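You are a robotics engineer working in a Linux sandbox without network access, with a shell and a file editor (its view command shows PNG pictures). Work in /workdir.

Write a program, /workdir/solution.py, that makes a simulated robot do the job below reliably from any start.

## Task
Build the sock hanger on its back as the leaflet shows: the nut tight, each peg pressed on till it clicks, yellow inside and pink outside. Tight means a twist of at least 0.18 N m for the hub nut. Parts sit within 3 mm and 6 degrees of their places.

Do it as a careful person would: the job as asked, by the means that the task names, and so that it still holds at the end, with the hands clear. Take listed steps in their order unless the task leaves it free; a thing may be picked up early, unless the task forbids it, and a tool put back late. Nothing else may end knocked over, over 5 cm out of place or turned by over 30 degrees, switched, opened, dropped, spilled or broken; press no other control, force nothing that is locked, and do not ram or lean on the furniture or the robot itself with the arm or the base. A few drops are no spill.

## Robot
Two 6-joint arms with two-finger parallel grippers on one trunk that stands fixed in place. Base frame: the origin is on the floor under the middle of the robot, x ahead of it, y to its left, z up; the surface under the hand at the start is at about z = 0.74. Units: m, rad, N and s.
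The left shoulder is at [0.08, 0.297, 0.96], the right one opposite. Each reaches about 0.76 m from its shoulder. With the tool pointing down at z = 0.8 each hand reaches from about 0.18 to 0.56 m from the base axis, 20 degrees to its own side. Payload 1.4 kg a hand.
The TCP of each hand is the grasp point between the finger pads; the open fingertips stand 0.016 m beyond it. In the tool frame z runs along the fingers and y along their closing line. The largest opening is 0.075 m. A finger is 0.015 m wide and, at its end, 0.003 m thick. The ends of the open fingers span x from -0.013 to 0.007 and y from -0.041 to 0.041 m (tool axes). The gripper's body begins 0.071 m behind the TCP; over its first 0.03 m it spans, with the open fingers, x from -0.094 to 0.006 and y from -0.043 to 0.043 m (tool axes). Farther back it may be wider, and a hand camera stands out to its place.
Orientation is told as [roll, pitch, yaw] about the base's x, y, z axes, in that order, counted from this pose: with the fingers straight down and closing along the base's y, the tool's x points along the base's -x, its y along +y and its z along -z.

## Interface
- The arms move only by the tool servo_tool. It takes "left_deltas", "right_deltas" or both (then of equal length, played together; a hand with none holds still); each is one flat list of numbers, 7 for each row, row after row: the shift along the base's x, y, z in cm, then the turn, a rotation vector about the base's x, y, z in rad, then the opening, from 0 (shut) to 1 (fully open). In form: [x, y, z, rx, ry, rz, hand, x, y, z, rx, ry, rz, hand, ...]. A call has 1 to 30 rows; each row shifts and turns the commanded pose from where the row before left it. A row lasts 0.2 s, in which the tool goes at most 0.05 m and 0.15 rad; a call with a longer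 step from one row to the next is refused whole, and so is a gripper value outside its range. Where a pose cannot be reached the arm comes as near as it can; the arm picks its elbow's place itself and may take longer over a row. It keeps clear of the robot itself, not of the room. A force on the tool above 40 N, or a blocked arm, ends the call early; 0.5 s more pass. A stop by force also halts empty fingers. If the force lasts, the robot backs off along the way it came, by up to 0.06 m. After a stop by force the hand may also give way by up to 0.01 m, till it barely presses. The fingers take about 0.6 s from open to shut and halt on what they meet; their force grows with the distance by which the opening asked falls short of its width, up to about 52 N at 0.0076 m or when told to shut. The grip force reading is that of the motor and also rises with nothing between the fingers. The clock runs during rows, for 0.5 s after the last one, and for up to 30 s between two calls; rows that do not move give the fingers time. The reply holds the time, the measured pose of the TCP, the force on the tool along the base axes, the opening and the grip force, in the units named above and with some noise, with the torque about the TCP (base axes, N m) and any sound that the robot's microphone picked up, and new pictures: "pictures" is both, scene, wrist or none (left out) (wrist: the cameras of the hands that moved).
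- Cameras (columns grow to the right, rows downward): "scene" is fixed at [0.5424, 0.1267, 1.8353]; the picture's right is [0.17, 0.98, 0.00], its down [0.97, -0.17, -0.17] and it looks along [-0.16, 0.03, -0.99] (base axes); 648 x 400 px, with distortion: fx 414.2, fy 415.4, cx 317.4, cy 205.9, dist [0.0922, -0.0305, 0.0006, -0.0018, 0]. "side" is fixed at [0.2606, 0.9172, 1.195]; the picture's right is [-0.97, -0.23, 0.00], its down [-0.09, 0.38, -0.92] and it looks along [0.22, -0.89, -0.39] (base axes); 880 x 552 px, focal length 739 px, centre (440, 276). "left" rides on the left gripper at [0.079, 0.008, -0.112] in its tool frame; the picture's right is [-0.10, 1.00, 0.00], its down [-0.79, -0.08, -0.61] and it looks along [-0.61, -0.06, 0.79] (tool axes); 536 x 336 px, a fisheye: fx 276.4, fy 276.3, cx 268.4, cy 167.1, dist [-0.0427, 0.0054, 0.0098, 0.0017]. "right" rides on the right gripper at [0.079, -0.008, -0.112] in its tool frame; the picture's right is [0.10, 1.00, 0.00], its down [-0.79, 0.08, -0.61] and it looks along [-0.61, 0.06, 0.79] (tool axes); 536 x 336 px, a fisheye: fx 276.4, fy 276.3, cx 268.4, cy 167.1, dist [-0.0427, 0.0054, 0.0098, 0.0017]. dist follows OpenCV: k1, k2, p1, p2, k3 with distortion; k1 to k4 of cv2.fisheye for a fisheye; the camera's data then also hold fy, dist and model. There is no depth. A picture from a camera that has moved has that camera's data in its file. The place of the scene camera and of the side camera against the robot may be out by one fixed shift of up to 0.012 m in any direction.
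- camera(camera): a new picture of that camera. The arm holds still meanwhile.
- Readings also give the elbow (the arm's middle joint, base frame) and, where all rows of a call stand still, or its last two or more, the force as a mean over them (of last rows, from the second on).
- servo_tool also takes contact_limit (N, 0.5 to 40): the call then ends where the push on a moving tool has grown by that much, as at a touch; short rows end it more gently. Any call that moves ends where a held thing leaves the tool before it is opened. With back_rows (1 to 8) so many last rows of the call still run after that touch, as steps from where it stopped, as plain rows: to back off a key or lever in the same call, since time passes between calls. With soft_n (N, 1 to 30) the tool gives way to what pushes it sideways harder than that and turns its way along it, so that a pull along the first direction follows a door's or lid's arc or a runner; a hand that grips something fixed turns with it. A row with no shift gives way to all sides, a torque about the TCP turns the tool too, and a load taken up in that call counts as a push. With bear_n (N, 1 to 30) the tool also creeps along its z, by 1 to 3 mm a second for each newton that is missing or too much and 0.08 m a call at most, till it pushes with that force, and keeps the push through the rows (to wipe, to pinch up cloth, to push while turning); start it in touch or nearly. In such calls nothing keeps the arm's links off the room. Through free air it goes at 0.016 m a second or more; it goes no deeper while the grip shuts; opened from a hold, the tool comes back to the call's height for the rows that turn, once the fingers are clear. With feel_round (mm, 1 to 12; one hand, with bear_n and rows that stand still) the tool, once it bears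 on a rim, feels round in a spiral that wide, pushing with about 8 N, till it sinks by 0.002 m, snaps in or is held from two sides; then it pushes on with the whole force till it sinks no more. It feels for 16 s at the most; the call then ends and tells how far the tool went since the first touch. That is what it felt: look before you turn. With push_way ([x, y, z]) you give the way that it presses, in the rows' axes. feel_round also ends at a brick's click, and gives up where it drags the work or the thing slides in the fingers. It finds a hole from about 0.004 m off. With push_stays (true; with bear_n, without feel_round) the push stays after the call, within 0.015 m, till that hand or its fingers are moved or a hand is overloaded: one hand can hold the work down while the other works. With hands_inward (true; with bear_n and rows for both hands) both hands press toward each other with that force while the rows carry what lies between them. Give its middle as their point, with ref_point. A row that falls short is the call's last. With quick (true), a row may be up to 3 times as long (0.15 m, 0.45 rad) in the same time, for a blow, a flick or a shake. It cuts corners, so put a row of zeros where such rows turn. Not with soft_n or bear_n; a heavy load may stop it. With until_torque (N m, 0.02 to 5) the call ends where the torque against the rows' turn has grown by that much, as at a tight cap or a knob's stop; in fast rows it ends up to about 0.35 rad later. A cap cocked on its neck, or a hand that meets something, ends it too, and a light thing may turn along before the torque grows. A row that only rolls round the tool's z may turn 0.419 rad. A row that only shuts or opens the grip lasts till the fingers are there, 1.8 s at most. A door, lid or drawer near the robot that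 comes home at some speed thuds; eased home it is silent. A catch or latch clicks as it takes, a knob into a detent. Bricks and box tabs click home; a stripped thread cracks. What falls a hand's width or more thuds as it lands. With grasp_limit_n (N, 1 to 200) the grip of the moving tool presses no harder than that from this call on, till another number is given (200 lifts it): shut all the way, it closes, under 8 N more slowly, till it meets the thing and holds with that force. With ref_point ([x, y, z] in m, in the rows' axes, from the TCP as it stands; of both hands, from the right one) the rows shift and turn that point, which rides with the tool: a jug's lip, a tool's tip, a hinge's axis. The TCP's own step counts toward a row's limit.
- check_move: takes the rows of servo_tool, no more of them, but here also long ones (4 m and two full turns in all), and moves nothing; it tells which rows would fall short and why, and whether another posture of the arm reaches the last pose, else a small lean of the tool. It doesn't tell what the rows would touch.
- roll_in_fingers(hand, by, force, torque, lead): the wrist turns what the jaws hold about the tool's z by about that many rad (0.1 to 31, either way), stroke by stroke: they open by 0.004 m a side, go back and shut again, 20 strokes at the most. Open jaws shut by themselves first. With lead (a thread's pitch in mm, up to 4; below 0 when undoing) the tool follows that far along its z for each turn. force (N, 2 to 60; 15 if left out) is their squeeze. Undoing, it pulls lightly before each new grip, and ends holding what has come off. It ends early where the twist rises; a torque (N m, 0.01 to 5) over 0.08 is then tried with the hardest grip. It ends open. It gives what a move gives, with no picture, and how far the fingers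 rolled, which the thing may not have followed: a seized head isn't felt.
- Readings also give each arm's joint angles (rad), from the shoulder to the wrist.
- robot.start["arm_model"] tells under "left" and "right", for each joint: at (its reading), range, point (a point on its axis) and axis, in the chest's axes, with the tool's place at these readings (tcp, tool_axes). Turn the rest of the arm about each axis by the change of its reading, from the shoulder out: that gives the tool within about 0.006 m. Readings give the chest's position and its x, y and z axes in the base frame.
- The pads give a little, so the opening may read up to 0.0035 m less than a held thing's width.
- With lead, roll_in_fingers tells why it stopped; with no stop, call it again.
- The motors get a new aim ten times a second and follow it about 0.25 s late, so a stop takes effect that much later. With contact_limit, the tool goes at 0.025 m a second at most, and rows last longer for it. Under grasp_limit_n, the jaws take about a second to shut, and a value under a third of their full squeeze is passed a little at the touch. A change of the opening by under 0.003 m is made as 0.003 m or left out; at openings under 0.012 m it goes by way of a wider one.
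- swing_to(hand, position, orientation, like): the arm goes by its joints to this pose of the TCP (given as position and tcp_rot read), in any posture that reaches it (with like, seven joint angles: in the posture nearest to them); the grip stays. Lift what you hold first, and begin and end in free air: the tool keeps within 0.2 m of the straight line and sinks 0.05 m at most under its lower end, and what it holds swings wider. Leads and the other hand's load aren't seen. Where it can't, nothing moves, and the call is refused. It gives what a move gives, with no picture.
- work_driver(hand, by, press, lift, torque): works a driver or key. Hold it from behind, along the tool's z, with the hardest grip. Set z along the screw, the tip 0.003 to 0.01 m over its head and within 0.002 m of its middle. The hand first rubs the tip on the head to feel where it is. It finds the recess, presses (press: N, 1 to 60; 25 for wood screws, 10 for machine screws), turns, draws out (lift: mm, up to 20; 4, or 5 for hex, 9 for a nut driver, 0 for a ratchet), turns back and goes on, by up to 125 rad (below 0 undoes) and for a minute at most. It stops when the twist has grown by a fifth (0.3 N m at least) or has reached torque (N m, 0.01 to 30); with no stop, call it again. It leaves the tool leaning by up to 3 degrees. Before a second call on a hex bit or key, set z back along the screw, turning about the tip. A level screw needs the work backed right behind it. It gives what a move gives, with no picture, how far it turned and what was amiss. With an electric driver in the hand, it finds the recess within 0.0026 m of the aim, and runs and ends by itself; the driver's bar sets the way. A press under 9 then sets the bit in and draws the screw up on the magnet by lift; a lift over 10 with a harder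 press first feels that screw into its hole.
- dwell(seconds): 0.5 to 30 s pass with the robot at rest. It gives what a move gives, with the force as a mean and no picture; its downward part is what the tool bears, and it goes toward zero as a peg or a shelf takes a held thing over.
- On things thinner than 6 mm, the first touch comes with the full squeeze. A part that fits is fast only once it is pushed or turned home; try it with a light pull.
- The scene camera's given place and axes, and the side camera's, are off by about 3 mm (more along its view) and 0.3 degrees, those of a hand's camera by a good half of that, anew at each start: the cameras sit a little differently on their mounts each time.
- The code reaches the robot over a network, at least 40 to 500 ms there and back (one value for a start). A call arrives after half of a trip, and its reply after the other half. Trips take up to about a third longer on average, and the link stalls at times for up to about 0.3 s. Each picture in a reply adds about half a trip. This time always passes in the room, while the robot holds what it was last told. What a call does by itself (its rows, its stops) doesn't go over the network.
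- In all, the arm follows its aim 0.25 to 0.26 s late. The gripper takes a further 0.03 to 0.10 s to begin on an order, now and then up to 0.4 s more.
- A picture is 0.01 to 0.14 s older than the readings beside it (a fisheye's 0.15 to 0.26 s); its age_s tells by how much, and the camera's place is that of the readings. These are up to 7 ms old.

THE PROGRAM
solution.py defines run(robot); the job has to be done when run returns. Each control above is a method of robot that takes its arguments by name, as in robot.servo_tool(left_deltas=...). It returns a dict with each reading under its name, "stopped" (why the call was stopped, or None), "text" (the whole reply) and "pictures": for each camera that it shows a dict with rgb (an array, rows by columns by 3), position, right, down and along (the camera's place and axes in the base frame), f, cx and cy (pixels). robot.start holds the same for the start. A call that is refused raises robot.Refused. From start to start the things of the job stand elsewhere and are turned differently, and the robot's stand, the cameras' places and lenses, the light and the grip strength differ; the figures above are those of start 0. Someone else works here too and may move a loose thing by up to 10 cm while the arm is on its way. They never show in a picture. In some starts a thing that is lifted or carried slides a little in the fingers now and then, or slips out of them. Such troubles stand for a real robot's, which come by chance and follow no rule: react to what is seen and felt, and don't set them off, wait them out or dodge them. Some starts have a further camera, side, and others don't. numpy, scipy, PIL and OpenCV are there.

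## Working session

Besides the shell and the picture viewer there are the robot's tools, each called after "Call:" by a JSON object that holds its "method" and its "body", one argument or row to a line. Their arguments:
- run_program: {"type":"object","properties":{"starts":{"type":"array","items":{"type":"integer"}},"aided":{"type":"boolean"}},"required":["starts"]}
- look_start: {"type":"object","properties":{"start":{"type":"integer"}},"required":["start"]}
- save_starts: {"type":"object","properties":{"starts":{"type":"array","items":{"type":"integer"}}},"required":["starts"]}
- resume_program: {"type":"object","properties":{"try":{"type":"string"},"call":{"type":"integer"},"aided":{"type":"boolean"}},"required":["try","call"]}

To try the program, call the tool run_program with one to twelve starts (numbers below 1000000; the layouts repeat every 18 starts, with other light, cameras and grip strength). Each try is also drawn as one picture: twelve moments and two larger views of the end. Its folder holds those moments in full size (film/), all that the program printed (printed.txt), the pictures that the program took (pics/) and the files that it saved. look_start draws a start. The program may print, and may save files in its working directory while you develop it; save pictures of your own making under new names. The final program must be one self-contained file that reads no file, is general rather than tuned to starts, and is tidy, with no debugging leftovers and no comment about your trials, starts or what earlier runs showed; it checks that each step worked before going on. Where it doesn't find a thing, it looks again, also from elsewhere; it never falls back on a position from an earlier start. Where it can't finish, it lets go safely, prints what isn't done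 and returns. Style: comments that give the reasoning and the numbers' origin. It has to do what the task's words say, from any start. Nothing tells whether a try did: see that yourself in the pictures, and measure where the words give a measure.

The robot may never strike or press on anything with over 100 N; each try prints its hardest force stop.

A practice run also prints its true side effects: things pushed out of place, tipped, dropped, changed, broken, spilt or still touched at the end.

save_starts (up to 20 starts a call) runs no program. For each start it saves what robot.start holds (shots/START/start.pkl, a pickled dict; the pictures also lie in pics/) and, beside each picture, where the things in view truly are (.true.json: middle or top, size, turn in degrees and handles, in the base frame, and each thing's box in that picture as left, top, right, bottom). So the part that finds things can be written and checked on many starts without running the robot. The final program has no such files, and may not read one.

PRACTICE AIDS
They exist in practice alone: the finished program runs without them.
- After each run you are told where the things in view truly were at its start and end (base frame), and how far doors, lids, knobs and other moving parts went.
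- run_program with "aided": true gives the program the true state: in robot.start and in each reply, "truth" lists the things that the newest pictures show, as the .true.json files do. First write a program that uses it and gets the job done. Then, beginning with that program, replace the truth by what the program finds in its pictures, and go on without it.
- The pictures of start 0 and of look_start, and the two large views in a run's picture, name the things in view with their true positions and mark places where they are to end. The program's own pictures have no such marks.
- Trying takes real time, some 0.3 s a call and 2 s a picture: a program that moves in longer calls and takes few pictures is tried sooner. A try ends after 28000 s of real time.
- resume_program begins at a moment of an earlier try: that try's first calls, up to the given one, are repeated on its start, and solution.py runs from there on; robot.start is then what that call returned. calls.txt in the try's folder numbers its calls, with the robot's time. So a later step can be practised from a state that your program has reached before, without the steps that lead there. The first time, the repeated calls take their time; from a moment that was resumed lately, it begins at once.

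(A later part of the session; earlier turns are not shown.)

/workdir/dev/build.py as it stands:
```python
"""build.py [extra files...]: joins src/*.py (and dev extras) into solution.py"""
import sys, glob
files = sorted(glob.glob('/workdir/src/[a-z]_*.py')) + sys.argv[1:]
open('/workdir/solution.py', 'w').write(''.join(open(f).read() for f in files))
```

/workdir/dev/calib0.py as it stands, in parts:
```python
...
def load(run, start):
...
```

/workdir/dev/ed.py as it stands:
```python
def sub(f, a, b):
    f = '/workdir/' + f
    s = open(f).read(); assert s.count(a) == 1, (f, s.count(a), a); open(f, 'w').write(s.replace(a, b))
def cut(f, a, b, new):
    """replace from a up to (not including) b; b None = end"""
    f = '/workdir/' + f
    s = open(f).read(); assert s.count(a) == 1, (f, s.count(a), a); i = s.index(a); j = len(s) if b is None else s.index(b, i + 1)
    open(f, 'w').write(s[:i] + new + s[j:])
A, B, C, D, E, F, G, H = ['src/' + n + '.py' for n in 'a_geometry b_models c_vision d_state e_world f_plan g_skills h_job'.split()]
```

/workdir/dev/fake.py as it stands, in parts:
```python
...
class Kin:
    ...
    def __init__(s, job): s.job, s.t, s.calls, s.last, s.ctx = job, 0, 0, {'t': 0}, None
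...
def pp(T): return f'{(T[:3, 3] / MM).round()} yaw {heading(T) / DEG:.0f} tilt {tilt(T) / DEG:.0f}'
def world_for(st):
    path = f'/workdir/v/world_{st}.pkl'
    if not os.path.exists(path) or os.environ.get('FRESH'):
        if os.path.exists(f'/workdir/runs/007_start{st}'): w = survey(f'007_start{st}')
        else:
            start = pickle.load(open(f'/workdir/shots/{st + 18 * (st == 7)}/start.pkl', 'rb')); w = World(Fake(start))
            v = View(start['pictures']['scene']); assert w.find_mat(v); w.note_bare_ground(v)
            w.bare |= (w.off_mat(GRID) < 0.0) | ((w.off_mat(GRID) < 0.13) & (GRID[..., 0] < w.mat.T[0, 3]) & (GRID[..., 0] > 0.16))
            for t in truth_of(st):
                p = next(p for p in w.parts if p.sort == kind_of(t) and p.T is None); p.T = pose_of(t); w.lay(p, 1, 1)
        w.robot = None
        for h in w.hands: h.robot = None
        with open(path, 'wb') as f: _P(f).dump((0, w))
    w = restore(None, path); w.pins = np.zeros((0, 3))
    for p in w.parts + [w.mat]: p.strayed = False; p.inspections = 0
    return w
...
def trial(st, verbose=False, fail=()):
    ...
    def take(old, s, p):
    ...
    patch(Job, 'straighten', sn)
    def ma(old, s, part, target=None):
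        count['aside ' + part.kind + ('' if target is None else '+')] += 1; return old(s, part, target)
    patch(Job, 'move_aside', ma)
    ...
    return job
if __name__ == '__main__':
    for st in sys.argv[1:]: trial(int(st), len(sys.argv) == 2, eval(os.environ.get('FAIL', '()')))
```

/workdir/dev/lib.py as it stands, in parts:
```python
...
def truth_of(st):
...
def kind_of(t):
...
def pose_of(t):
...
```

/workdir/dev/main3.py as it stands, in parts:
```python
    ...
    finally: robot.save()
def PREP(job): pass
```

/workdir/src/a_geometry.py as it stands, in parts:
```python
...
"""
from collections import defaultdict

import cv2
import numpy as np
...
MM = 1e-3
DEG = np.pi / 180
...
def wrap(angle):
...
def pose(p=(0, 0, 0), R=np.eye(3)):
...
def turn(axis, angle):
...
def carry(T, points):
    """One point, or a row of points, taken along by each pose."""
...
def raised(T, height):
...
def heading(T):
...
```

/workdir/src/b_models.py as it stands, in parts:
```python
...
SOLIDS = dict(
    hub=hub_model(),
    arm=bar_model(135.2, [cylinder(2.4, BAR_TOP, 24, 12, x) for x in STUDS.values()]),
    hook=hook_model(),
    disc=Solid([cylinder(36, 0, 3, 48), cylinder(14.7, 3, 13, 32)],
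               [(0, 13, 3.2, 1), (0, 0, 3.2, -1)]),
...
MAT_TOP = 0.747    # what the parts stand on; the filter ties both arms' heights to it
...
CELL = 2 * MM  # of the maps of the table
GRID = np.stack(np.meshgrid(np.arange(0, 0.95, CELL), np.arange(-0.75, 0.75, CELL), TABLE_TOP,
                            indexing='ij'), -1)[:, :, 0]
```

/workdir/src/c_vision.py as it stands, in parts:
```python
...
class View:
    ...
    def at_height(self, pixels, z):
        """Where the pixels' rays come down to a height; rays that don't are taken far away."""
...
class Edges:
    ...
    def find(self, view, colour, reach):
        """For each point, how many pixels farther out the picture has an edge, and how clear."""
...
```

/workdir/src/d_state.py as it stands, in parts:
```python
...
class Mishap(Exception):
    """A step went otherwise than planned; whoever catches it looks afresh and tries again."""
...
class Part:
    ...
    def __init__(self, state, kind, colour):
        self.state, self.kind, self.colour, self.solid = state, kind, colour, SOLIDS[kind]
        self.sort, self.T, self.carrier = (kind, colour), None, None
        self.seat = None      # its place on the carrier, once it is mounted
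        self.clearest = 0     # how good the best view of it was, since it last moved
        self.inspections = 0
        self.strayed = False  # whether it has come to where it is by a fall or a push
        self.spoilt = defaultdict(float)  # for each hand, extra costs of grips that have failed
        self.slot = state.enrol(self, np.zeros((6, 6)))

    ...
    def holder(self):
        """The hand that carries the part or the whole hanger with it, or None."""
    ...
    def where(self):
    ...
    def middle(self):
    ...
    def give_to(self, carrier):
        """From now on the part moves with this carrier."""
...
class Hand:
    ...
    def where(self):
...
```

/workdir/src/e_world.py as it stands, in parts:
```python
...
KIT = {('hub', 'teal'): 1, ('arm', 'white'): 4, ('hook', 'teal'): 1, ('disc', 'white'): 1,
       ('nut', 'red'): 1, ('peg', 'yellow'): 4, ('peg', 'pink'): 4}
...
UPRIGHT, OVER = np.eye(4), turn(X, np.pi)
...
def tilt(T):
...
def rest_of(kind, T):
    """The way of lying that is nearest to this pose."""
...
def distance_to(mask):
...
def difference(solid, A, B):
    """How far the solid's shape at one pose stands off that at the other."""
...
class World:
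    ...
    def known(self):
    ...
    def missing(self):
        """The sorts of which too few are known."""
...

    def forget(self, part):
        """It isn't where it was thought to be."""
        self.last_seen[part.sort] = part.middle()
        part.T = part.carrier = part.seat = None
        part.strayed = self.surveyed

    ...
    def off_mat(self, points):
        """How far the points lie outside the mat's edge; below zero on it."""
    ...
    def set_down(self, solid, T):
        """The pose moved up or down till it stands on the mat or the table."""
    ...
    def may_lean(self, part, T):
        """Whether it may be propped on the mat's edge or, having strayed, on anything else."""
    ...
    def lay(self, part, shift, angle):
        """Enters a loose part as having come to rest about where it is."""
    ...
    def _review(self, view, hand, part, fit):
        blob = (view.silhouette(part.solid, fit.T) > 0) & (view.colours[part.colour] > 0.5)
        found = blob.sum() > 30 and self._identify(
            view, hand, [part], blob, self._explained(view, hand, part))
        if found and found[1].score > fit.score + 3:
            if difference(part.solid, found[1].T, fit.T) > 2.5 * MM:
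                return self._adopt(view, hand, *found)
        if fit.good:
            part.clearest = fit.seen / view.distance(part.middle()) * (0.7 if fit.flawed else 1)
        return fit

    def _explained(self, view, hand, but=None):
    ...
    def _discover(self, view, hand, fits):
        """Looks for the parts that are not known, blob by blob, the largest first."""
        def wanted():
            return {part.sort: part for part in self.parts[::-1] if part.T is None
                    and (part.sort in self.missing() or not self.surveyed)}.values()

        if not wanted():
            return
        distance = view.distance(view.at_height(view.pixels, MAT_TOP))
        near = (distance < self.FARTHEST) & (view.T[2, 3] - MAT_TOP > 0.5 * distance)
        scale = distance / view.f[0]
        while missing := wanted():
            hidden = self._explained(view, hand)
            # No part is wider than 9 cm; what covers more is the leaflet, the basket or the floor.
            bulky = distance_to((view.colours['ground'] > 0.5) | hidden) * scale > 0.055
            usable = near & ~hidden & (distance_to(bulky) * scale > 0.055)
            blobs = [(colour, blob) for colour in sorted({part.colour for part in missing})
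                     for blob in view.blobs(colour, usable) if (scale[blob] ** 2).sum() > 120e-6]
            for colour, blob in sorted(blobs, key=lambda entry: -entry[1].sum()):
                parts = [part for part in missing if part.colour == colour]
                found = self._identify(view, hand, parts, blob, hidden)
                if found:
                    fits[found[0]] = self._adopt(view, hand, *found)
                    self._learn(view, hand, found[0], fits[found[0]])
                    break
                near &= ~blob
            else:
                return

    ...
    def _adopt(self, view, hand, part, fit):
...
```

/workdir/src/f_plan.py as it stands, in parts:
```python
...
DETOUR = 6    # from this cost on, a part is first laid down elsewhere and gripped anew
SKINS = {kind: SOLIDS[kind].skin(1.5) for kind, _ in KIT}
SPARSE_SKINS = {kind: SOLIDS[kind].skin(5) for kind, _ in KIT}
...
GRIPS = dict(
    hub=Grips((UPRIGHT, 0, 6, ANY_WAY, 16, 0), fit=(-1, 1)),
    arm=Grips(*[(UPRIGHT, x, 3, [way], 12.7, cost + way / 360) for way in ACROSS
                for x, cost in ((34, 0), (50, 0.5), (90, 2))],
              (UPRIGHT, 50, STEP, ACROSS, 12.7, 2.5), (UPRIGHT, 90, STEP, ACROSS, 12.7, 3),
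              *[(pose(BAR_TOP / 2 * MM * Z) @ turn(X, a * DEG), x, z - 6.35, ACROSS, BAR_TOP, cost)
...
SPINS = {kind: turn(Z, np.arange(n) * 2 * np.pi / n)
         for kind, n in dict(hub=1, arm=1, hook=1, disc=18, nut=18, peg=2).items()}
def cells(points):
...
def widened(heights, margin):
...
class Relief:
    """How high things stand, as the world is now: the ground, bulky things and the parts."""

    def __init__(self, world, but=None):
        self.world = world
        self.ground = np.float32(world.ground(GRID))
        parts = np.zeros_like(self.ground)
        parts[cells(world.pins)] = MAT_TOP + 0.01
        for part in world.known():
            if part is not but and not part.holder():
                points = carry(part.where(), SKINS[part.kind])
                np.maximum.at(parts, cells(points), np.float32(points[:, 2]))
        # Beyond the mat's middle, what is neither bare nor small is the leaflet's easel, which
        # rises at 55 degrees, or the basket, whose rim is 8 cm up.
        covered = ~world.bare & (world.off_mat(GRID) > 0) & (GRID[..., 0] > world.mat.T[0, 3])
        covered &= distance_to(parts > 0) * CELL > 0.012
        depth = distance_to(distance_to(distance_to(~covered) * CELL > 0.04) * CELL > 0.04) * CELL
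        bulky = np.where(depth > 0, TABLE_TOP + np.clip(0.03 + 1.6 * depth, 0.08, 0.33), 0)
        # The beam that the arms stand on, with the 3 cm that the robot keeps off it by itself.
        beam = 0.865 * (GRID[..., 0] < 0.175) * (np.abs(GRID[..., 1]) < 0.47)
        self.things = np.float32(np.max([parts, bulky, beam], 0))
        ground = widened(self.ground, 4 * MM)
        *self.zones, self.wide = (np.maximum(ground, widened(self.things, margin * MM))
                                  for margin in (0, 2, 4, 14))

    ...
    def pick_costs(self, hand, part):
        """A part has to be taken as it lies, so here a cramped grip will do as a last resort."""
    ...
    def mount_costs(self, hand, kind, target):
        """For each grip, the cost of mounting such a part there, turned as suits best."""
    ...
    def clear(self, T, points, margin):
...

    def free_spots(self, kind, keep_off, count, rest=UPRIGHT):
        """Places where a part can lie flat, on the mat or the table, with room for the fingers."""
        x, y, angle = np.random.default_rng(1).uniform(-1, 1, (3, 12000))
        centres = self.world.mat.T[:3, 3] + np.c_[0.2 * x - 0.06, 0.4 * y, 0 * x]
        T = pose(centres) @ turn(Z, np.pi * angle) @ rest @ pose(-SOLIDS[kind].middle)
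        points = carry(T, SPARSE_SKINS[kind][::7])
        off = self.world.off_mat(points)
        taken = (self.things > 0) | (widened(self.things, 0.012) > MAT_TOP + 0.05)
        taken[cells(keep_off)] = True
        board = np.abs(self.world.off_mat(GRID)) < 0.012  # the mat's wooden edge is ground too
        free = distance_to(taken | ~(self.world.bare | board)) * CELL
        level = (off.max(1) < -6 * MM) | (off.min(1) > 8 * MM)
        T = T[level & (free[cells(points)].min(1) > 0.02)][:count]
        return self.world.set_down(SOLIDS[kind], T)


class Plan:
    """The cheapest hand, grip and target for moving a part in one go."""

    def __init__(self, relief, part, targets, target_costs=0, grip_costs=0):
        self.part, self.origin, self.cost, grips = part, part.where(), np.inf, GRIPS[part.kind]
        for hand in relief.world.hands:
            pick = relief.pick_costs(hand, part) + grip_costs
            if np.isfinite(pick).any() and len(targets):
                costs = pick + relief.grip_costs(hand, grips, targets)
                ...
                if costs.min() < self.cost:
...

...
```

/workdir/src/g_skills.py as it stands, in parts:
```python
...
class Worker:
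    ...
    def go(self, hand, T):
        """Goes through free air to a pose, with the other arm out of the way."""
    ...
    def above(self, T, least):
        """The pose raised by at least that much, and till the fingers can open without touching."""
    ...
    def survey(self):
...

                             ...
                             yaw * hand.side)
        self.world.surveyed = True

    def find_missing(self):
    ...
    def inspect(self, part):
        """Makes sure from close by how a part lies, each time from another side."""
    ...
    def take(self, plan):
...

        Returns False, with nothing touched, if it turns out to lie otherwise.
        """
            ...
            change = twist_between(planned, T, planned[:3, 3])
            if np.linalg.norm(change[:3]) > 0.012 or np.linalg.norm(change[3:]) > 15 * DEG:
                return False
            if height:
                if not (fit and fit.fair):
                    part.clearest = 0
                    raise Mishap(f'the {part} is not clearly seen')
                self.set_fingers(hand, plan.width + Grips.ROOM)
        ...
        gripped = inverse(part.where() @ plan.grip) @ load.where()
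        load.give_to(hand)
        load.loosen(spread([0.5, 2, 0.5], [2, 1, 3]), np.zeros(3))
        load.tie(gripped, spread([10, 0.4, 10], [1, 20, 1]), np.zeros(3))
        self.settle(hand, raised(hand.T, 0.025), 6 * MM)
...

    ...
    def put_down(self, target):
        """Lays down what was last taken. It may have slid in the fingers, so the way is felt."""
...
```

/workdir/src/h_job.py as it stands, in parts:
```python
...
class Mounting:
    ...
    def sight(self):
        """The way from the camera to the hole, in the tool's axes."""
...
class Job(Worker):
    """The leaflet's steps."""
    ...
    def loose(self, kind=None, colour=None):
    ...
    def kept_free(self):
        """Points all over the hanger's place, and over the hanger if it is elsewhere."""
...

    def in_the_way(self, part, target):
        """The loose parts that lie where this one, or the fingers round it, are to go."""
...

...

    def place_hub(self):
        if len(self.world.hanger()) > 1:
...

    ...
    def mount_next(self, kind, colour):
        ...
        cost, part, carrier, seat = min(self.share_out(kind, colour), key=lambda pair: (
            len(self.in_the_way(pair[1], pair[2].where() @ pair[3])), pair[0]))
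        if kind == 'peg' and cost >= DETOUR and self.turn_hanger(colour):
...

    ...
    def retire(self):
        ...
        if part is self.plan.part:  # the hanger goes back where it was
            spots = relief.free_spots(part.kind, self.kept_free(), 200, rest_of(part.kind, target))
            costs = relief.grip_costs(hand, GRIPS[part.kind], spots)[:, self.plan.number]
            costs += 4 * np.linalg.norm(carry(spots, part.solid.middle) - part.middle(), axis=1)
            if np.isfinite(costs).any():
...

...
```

```bash
cd /workdir/dev; cat > mc.py <<'EOF'
"""mc.py first last [full]: planner trials on perturbed layouts."""
import fake
from fake import *
import io, contextlib
base = fake.world_for
FULL = 'full' in sys.argv
info = {}
def world_for2(st):
    rng = np.random.default_rng(info['seed'])
    w = base(st); T = truth_of(st)
    # parts from the truth, in the world's own frame
    offs = [min((p.middle() - t['centre'] for p in w.known() if p.sort == kind_of(t)), key=np.linalg.norm) for t in T if any(p.sort == kind_of(t) for p in w.known())]
    off = np.median(offs, 0) * [1, 1, 0]
    old = {p: p.T for p in w.known()}
    for t in T:
        c = [p for p in w.known() if p.sort == kind_of(t) and np.linalg.norm((p.middle() - off - t['centre'])[:2]) < 0.02]
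        p = c[0] if c else next(p for p in w.parts if p.sort == kind_of(t) and p.T is None)
        old.pop(p, None)
        if c and (tilt(p.T) > 0.05 and abs(wrap(heading(p.T) - t['yaw'] * DEG)) < 0.5 or p.kind in ('nut', 'disc') or t['tilt'] > 30): continue
        p.T = pose(off) @ pose_of(t); w.lay(p, 1, 1)
    for p in old:
        if [q.sort for q in w.known()].count(p.sort) > KIT[p.sort]: p.T = None
    shift = rng.normal(size=2) * 0.008 - off[:2]
    k = np.rint(shift / CELL).astype(int); shift = np.r_[k * CELL, 0]
    w.bare = np.roll(w.bare, tuple(k), (0, 1))
    for p in w.known() + [w.mat]: p.T = pose(shift) @ p.T
    info['moved'] = ''
    if rng.random() < 0.8:
        cands = [p for p in w.known() if p.kind != 'peg' and tilt(p.T) < 0.05]
        p = cands[rng.integers(len(cands))]
        others = cKDTree(np.vstack([carry(q.where(), SKINS[q.kind]) for q in w.known() if q is not p])[:, :2])
        for _ in range(200):
            a, d = rng.uniform(0, 2 * np.pi), rng.uniform(0.03, 0.1)
            m = p.middle(); T2 = pose(m + d * np.r_[np.cos(a), np.sin(a), 0]) @ turn(Z, rng.uniform(-15, 15) * DEG) @ pose(-m) @ p.T
            P = carry(T2, SKINS[p.kind])
            if others.query(P[:, :2])[0].min() > 0.006 and w.off_mat(P).max() < 0:
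                info['moved'] = f'{p} {pp(p.T)} -> {pp(T2)}'; w.bare[cells(carry(p.T, SKINS[p.kind]))] = True; p.T = T2; break
    return w
fake.world_for = world_for2
fake.truth_of = lambda st, f=truth_of: f(st) if not info.get('done') else []
if not FULL:
    mn = Job.mount_next
    Job.tighten = lambda s: True
    Job.mount_next = lambda s, kind, colour: True if kind == 'peg' else mn(s, kind, colour)
def one(seed, verbose=False):
    info.clear(); info['seed'] = seed
    def wf(st):
        w = world_for2(st); info['done'] = True; return w
    fake.world_for = wf
    out = io.StringIO()
    with contextlib.redirect_stdout(out): job = trial(seed % 18, verbose)
    lines = out.getvalue().splitlines()
    if verbose: print(info['moved']); print('\n'.join(lines))
    else:
        tries = collections.Counter(l[20:] for l in lines if l.startswith('Trying'))
        print(seed, 'OK  ' if ' [] ' in lines[-1] else 'FAIL', info['moved'], '|', lines[-1][lines[-1].find('sim'):][:200], dict(tries) or '', flush=True)
    return job
if __name__ == '__main__':
    a, b = int(sys.argv[1]), int(sys.argv[2])
    for seed in range(a, b + 1): one(seed, a == b)
EOF
(timeout 560 python mc.py 0 53 > /tmp/mc_a.txt 2>&1 &); timeout 560 python mc.py 54 107 > /tmp/mc_b.txt 2>&1; cat /tmp/mc_a.txt /tmp/mc_b.txt | wc -l; grep -h -v "OK  " /tmp/mc_a.txt /tmp/mc_b.txt | cut -c1-330
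```

```text
70
80 FAIL white arm [342. -57. 747.] yaw -86 tilt 0 -> [347. -96. 747.] yaw -91 tilt 0 | sim 184 calls 98 cpu 17 {'look': 36, 'take': 6, 'mount': 4, 'aside arm+': 1, 'aside hook+': 10} {'the teal hook is out of reach.': 10}
```

```bash
cd /workdir/dev; cat > z.py <<'EOF'
from ed import *
sub(A, "from collections import defaultdict\n", "from collections import defaultdict\nfrom itertools import combinations\n")
sub(D, '''        self.spoilt = defaultdict(float)''', '''        self.stuck = 0        # how often no way to move it was found, since it last moved
        self.spoilt = defaultdict(float)''')
# vision: a standing peg isn't taken for a fallen one; no sightings beyond reach; surplus
sub(E, '''        if found and found[1].score > fit.score + 3:
            if difference(part.solid, found[1].T, fit.T) > 2.5 * MM:
                return self._adopt(view, hand, *found)
''', '''        if found and found[1].score > fit.score + 3:
            # A standing peg looks much like one that lies along the line of sight. Had it truly
            # fallen, other views would miss it altogether, and it would be looked for anew.
            fallen = part.kind == 'peg' and tilt(found[1].T) > tilt(fit.T) + 1
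            if not fallen and difference(part.solid, found[1].T, fit.T) > 2.5 * MM:
                return self._adopt(view, hand, *found)
''')
sub(E, '''        distance = view.distance(view.at_height(view.pixels, MAT_TOP))
        near = (distance < self.FARTHEST) & (view.T[2, 3] - MAT_TOP > 0.5 * distance)
''', '''        spots = view.at_height(view.pixels, MAT_TOP)
        distance = view.distance(spots)
        near = (distance < self.FARTHEST) & (view.T[2, 3] - MAT_TOP > 0.5 * distance)
        near &= spots[..., 0] < 0.74  # no hand gets farther, not even to look more closely
''')
sub(E, '''    def forget(self, part):''', '''    def end_survey(self):
        """Where one too many of a sort was entered, the one farthest off the mat is false."""
        for sort, count in KIT.items():
            parts = [part for part in self.known() if part.sort == sort]
            if len(parts) > count:
                self.forget(max(parts, key=lambda part: self.off_mat(part.middle())))
        self.surveyed = True

    def forget(self, part):''')
sub(G, "        self.world.surveyed = True\n", "        self.world.end_survey()\n")
# relief without several parts
sub(F, "    def __init__(self, world, but=None):", "    def __init__(self, world, *but):")
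sub(F, "            if part is not but and not part.holder():\n                points = carry(part.where(), SKINS", "            if part not in but and not part.holder():\n                points = carry(part.where(), SKINS")
cut(F, "    def free_spots(", "\n\nclass Plan:", '''    def free_spots(self, kind, keep_off, rest=UPRIGHT, tight=False):
        """Places where a part can lie flat, on the mat or the table, with room for the fingers.

        With tight, there are more of them, with less room.
        """
        # A standing peg is in the way of the fingers' broad backs from much farther off.
        room = (0.05 if kind == 'peg' and rest is UPRIGHT else 0.02) * (0.4 if tight else 1)
        taken = (self.things > 0) | (widened(self.things, 0.012) > MAT_TOP + 0.05)
        board = np.abs(self.world.off_mat(GRID)) < 0.012  # the mat's wooden edge is ground too
        kept = np.zeros_like(taken)
        kept[cells(keep_off)] = True
        free = ((distance_to(taken | ~(self.world.bare | board)) * CELL > room)
                & (distance_to(kept) * CELL > max(room, 0.02)))
        x, y, angle = np.random.default_rng(1).uniform(-1, 1, (3, 60000))
        centres = self.world.mat.T[:3, 3] + np.c_[0.2 * x - 0.06, 0.4 * y, 0 * x]
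        some = free[cells(centres)]
        T = pose(centres[some]) @ turn(Z, np.pi * angle[some]) @ rest @ pose(-SOLIDS[kind].middle)
        points = carry(T, SPARSE_SKINS[kind][::7])
        off = self.world.off_mat(points)
        level = (off.max(1) < -6 * MM) | (off.min(1) > 8 * MM)
        T = T[level & free[cells(points)].all(1)][:300 if tight else 70]
        return self.world.set_down(SOLIDS[kind], T)
''')
sub(G, '''            if np.linalg.norm(change[:3]) > 0.012 or np.linalg.norm(change[3:]) > 15 * DEG:
                return False
            if height:
''', '''            if np.linalg.norm(change[:3]) > 0.012 or np.linalg.norm(change[3:]) > 15 * DEG:
                return False
            if height:
                if np.isinf(Relief(self.world, part).pick_costs(hand, part)[plan.number]):
                    return False
''')
sub(G, "        Returns False, with nothing touched, if it turns out to lie otherwise.", "        Returns False, with nothing touched, if it or what is round it turns out to lie otherwise.")
sub(G, "        load.give_to(hand)\n", "        load.give_to(hand)\n        load.stuck = 0\n")
cut(H, "    def in_the_way(", "    def place_hub(", '''    def gaps(self, part, T):
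        """How far each other loose part is from this one at that pose, seen from above."""
        outline = cKDTree(carry(T, SPARSE_SKINS[part.kind])[:, :2])
        return {other: outline.query(carry(other.where(), SPARSE_SKINS[other.kind])[:, :2])[0].min()
                for other in self.loose() if other not in (part, self.hub)}

    def in_the_way(self, part, target):
        """The loose parts that lie where this one, or the fingers round it, are to go.

        Pegs, and parts that can't be moved, are left as long as they aren't touched.
        """
        return [other for other, gap in self.gaps(part, target).items()
                if gap < (0.005 if other.kind == 'peg' or other.stuck else 0.016)]

    def hindrance(self, part):
        """A loose part that keeps the fingers from this one, alone or with others; or None."""
        def cost(*gone):
            relief = Relief(self.world, part, *gone)
            return min(relief.pick_costs(hand, part).min() for hand in self.hands)

        if cost() > DETOUR + 2:  # the fingers would pass something by less than 2 mm
            gaps = self.gaps(part, part.where())
            nearest = sorted((other for other in gaps if not other.stuck), key=gaps.get)[:4]
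            return next((gone[0] for count in (1, 2, 3) for gone in combinations(nearest, count)
                         if cost(*gone) < DETOUR), None)

    def way_aside(self, part, target, keep_off, tight):
        """The plan for laying a part down elsewhere; if a target is given, handy for that."""
        relief, grips = Relief(self.world, part), GRIPS[part.kind]
        spots = relief.free_spots(part.kind, keep_off, tight=tight)
        middles = carry(spots, part.solid.middle)
        costs = 2 * np.linalg.norm(middles - part.middle(), axis=1)
        costs += 8 * self.world.off_mat(middles).clip(0)  # what slips near the table's edge is lost
        if target is not None:
            costs += np.min([(relief.grip_costs(hand, grips, spots) + grips.cost
                              + relief.mount_costs(hand, part.kind, target)).min(1)
                             for hand in self.hands], 0)
        if part.kind == 'arm' and tilt(part.T) > 1:
            # An arm on its side is held by top and bottom, and the gripper can't lie flat on the
            # table. So it is set on an edge, from which it drops upright if under 37 degrees.
            spots = spots @ turn(X, np.sign(part.T[2, 1]) * 30 * DEG)
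            spots = raised(self.world.set_down(part.solid, spots), 6 * MM)
        plan = Plan(relief, part, spots, costs)
        if not np.isfinite(plan.cost) or (tilt(part.T) > 1 and self.world.may_lean(part, part.T)):
            # That can't be done in one grip, so it is first laid flat where a second can do it.
            stops = relief.free_spots(part.kind, keep_off, rest_of(part.kind, part.T), tight)
            onward = [(relief.grip_costs(hand, grips, spots).T + costs).min(1, initial=np.inf)
                      + relief.grip_costs(hand, grips, stops) + grips.cost for hand in self.hands]
            plan = Plan(relief, part, stops, np.min(onward, (0, 2)))
        return plan

    def move_aside(self, part, target=None, clear_of=None):
        """Lays a part down outside the hanger's place and, if one is given, clear of another."""
        keep_off = self.kept_free()
        if clear_of:
            keep_off = np.vstack([keep_off, carry(clear_of.where(), SKINS[clear_of.kind])])
        for tight in (False, True):
            plan = self.way_aside(part, target, keep_off, tight)
            if np.isfinite(plan.cost):
                return self.put_down(plan.target) if self.take(plan) else None
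        part.clearest, part.stuck = 0, part.stuck + 1  # it may lie otherwise than it seems
        raise Mishap(f'the {part} is out of reach')

    def fetch(self, part, target):
        """One move toward having the part in a hand that can take it to the target.

        Returns the plan once it is held; before that the way is cleared, or the part is laid
        down where it can be taken in a better grip.
        """
        moving = (self.in_the_way(part, target) + [part])[0]
        self.inspect(moving)
        if moving.T is None or self.world.missing():
            return None
        if hindrance := self.hindrance(moving):
            return self.move_aside(hindrance, clear_of=moving)
        if moving is not part:
            return self.move_aside(moving)
        plan = Plan(Relief(self.world, part), part, target @ SPINS[part.kind],
                    grip_costs=GRIPS[part.kind].unfit)
        # How high a leaning part lies isn't known well enough to bring its hole over a pin.
        if plan.cost >= DETOUR or self.world.may_lean(part, part.T):
            return self.move_aside(part, target)
        return plan if self.take(plan) else None

''')
sub(H, '''            len(self.in_the_way(pair[1], pair[2].where() @ pair[3])), pair[0]))''',
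 '''            pair[1].stuck, len(self.in_the_way(pair[1], pair[2].where() @ pair[3])), pair[0]))''')
sub(H, '''            spots = relief.free_spots(part.kind, self.kept_free(), 200, rest_of(part.kind, target))
            costs = relief.grip_costs(hand, GRIPS[part.kind], spots)[:, self.plan.number]
''', '''            spots = relief.free_spots(part.kind, self.kept_free(), rest_of(part.kind, target))
            costs = relief.grip_costs(hand, GRIPS[part.kind], spots)[:, self.plan.number]
''')
EOF
python z.py; sed -i 's/p.strayed = False; p.inspections = 0/p.strayed = False; p.inspections = 0; p.stuck = 0/; s/def ma(old, s, part, target=None):/def ma(old, s, part, target=None, **k):/; s/return old(s, part, target)$/return old(s, part, target, **k)/' fake.py; grep -n "def ma" -A2 fake.py; grep -n "UPRIGHT" ../src/e_world.py | head -4; python mc.py 80 80 | cut -c1-220
```

```text
106:    def ma(old, s, part, target=None, **k):
107-        count['aside ' + part.kind + ('' if target is None else '+')] += 1; return old(s, part, target, **k)
108-    patch(Job, 'move_aside', ma)
11:UPRIGHT, OVER = np.eye(4), turn(X, np.pi)
14:    hub=[(UPRIGHT, ALL_ROUND)],
16:    hook=[(UPRIGHT, ALL_ROUND), (OVER, ALL_ROUND)],
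17:    disc=[(UPRIGHT, [0]), (OVER, [0])],
white arm [342. -57. 747.] yaw -86 tilt 0 -> [347. -96. 747.] yaw -91 tilt 0
  take teal hub right cost 0.4 at [ 477. -161.  747.] yaw -2 tilt 0 lean 9 w 16 to [455. -74. 747.] yaw 0 tilt 0
  take white arm right cost 1.0 at [ 368. -229.  747.] yaw 0 tilt 0 lean 17 w 13 to [474. -93. 747.] yaw -45 tilt 0
  take white arm right cost 1.2 at [347. -96. 747.] yaw -91 tilt 0 lean 9 w 13 to [436. -55. 747.] yaw 135 tilt 0
  take white arm right cost 2.2 at [419.  87. 747.] yaw -176 tilt 0 lean 17 w 13 to [436. -94. 747.] yaw -135 tilt 0
  take white arm left cost 2.6 at [368. 121. 747.] yaw 0 tilt 0 lean 9 w 13 to [310. 125. 740.] yaw 93 tilt 0
  take white arm right cost 1.3 at [311. 125. 740.] yaw 93 tilt 0 lean 26 w 13 to [474. -55. 747.] yaw 45 tilt 0
  take teal hook right cost 8.0 at [ 563. -254.  747.] yaw -90 tilt 0 lean 17 w 12 to [ 433. -271.  747.] yaw -5 tilt 0
  take teal hook right cost 1.3 at [ 433. -271.  747.] yaw -5 tilt 0 lean 17 w 13 to [482. -74. 747.] yaw 0 tilt 0
  take white disc left cost 1.4 at [562. 162. 747.] yaw 1 tilt 0 lean 26 w 29 to [455. -74. 764.] yaw -40 tilt 0
  take red nut left cost 2.1 at [450. 360. 746.] yaw 0 tilt 35 lean 17 w 26 to [386. 324. 747.] yaw 149 tilt 0
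  take red nut left cost 1.4 at [386. 324. 747.] yaw 149 tilt 0 lean 26 w 26 to [455. -74. 777.] yaw 160 tilt 0
8 mat x 0.47 [] sim 317 calls 162 cpu 13 {'look': 50, 'take': 11, 'mount': 7, 'aside arm+': 1, 'aside hook+': 1, 'aside nut+': 1}
```

```bash
cd /workdir/dev; sed -i 's/^def PREP(job): pass/def PREP(job):\n    for p in job.world.parts: p.__dict__.setdefault("stuck", 0)/' main3.py; tail -3 main3.py; python build.py rec.py main3.py; sed -i 's/and w.off_mat(P).max() < 0:/and w.off_mat(P).max() < 0.03 and P[:, 0].min() > 0.2 and P[:, 0].max() < 0.66 and (w.off_mat(P).max() < 0 or p.kind != "hub"):/; s/= True; p.T = T2; break/= True; p.T = w.set_down(p.solid, T2); break/' mc.py; (nohup python mc.py 200 400 > /tmp/mc_a.txt 2>&1 &); echo started
```

```text
    finally: robot.save()
def PREP(job):
    for p in job.world.parts: p.__dict__.setdefault("stuck", 0)
started
```

Call:
{"method": "resume_program", "body": {
  "try": "032_start129",
  "call": 149,
  "aided": false
}}

```text
start 129: the program ran to its end; ended at 1851 s after 717 calls; force stops 0; side effects: none; picture: runs/033_start129/film.png
truly, at the start (base frame, m): hanger hub middle [0.256, 0.032, 0.766], turned 57.0 degrees; hanger arm middle [0.324, 0.225, 0.759], turned 0.0 degrees; hanger arm middle [0.324, 0.175, 0.759], turned 0.0 degrees; hanger arm middle [0.286, -0.169, 0.759], turned 26.0 degrees; hanger arm middle [0.324, -0.225, 0.759], turned 0.0 degrees; hanger hook middle [0.438, -0.159, 0.755], turned 17.0 degrees; clamp disc middle [0.455, 0.215, 0.753], turned -90.0 degrees; hub nut middle [0.31, 0.427, 0.747], turned -176.0 degrees; yellow hanger peg middle [0.32, 0.285, 0.78], turned -90.0 degrees; yellow hanger peg middle [0.38, 0.345, 0.78], turned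 -90.0 degrees; yellow hanger peg middle [0.32, -0.285, 0.78], turned -90.0 degrees; yellow hanger peg middle [0.38, -0.345, 0.78], turned -90.0 degrees; pink hanger peg middle [0.38, 0.285, 0.78], turned -90.0 degrees; pink hanger peg middle [0.32, 0.345, 0.78], turned -90.0 degrees; pink hanger peg middle [0.38, -0.285, 0.78], turned -90.0 degrees; pink hanger peg middle [0.32, -0.345, 0.78], turned -90.0 degrees
truly, at the end (base frame, m): hanger hub middle [0.35, 0.017, 0.767], turned -82.0 degrees; hanger arm middle [0.406, 0.09, 0.759], turned 52.0 degrees; hanger arm middle [0.295, -0.055, 0.759], turned -128.0 degrees; hanger arm middle [0.422, -0.038, 0.759], turned -37.0 degrees; hanger arm middle [0.278, 0.073, 0.759], turned 143.0 degrees; hanger hook middle [0.421, 0.028, 0.755], turned 9.0 degrees; clamp disc middle [0.351, 0.017, 0.769], turned 75.0 degrees; hub nut middle [0.35, 0.017, 0.783], turned 38.0 degrees; yellow hanger peg middle [0.275, 0.075, 0.796], turned 143.0 degrees; yellow hanger peg middle [0.408, 0.092, 0.797], turned -127.0 degrees; yellow hanger peg middle [0.425, -0.041, 0.796], turned -37.0 degrees; yellow hanger peg middle [0.292, -0.058, 0.797], turned 52.0 degrees; pink hanger peg middle [0.442, 0.137, 0.797], turned -127.0 degrees; pink hanger peg middle [0.23, 0.109, 0.796], turned 142.0 degrees; pink hanger peg middle [0.469, -0.075, 0.797], turned -38.0 degrees; pink hanger peg middle [0.258, -0.102, 0.797], turned 53.0 degrees
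from 032_start129 149.pkl
[]
```

Call:
{"method": "resume_program", "body": {
  "try": "032_start126",
  "call": 126,
  "aided": false
}}

```text
start 126: the program ran to its end; ended at 1945 s after 1003 calls; force stops 0; side effects: none; picture: runs/034_start126/film.png
truly, at the start (base frame, m): hanger hub middle [0.435, 0.118, 0.766], turned -95.0 degrees; hanger arm middle [0.343, 0.228, 0.759], turned 167.0 degrees; hanger arm middle [0.424, 0.275, 0.759], turned 0.0 degrees; hanger arm middle [0.402, -0.036, 0.759], turned 103.0 degrees; hanger arm middle [0.424, -0.125, 0.759], turned 0.0 degrees; hanger hook middle [0.556, -0.16, 0.755], turned 73.0 degrees; clamp disc middle [0.647, 0.386, 0.746], turned -11.0 degrees; hub nut middle [0.544, 0.386, 0.754], turned -84.0 degrees; yellow hanger peg middle [0.42, 0.385, 0.78], turned -90.0 degrees; yellow hanger peg middle [0.48, 0.445, 0.78], turned -90.0 degrees; yellow hanger peg middle [0.42, -0.185, 0.78], turned -90.0 degrees; yellow hanger peg middle [0.48, -0.245, 0.78], turned -90.0 degrees; pink hanger peg middle [0.48, 0.385, 0.78], turned -90.0 degrees; pink hanger peg middle [0.42, 0.445, 0.78], turned -90.0 degrees; pink hanger peg middle [0.48, -0.185, 0.78], turned -90.0 degrees; pink hanger peg middle [0.42, -0.245, 0.78], turned -90.0 degrees
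truly, at the end (base frame, m): hanger hub middle [0.446, 0.016, 0.767], turned 178.0 degrees; hanger arm middle [0.383, 0.082, 0.759], turned 134.0 degrees; hanger arm middle [0.508, -0.05, 0.759], turned -47.0 degrees; hanger arm middle [0.512, 0.08, 0.759], turned 44.0 degrees; hanger arm middle [0.38, -0.046, 0.759], turned -137.0 degrees; hanger hook middle [0.445, -0.055, 0.755], turned -91.0 degrees; clamp disc middle [0.446, 0.016, 0.769], turned -158.0 degrees; hub nut middle [0.446, 0.016, 0.783], turned 24.0 degrees; yellow hanger peg middle [0.515, 0.082, 0.797], turned 44.0 degrees; yellow hanger peg middle [0.511, -0.053, 0.796], turned 133.0 degrees; yellow hanger peg middle [0.38, 0.085, 0.796], turned 134.0 degrees; yellow hanger peg middle [0.378, -0.049, 0.797], turned -138.0 degrees; pink hanger peg middle [0.549, -0.094, 0.797], turned 133.0 degrees; pink hanger peg middle [0.555, 0.122, 0.797], turned 44.0 degrees; pink hanger peg middle [0.337, -0.087, 0.797], turned -137.0 degrees; pink hanger peg middle [0.342, 0.125, 0.796], turned 134.0 degrees
from 032_start126 126.pkl
Trying again, since the pink peg slipped out.
Trying again, since the pink peg has not stayed on.
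['press on the pink pegs', 'look the hanger over']
```

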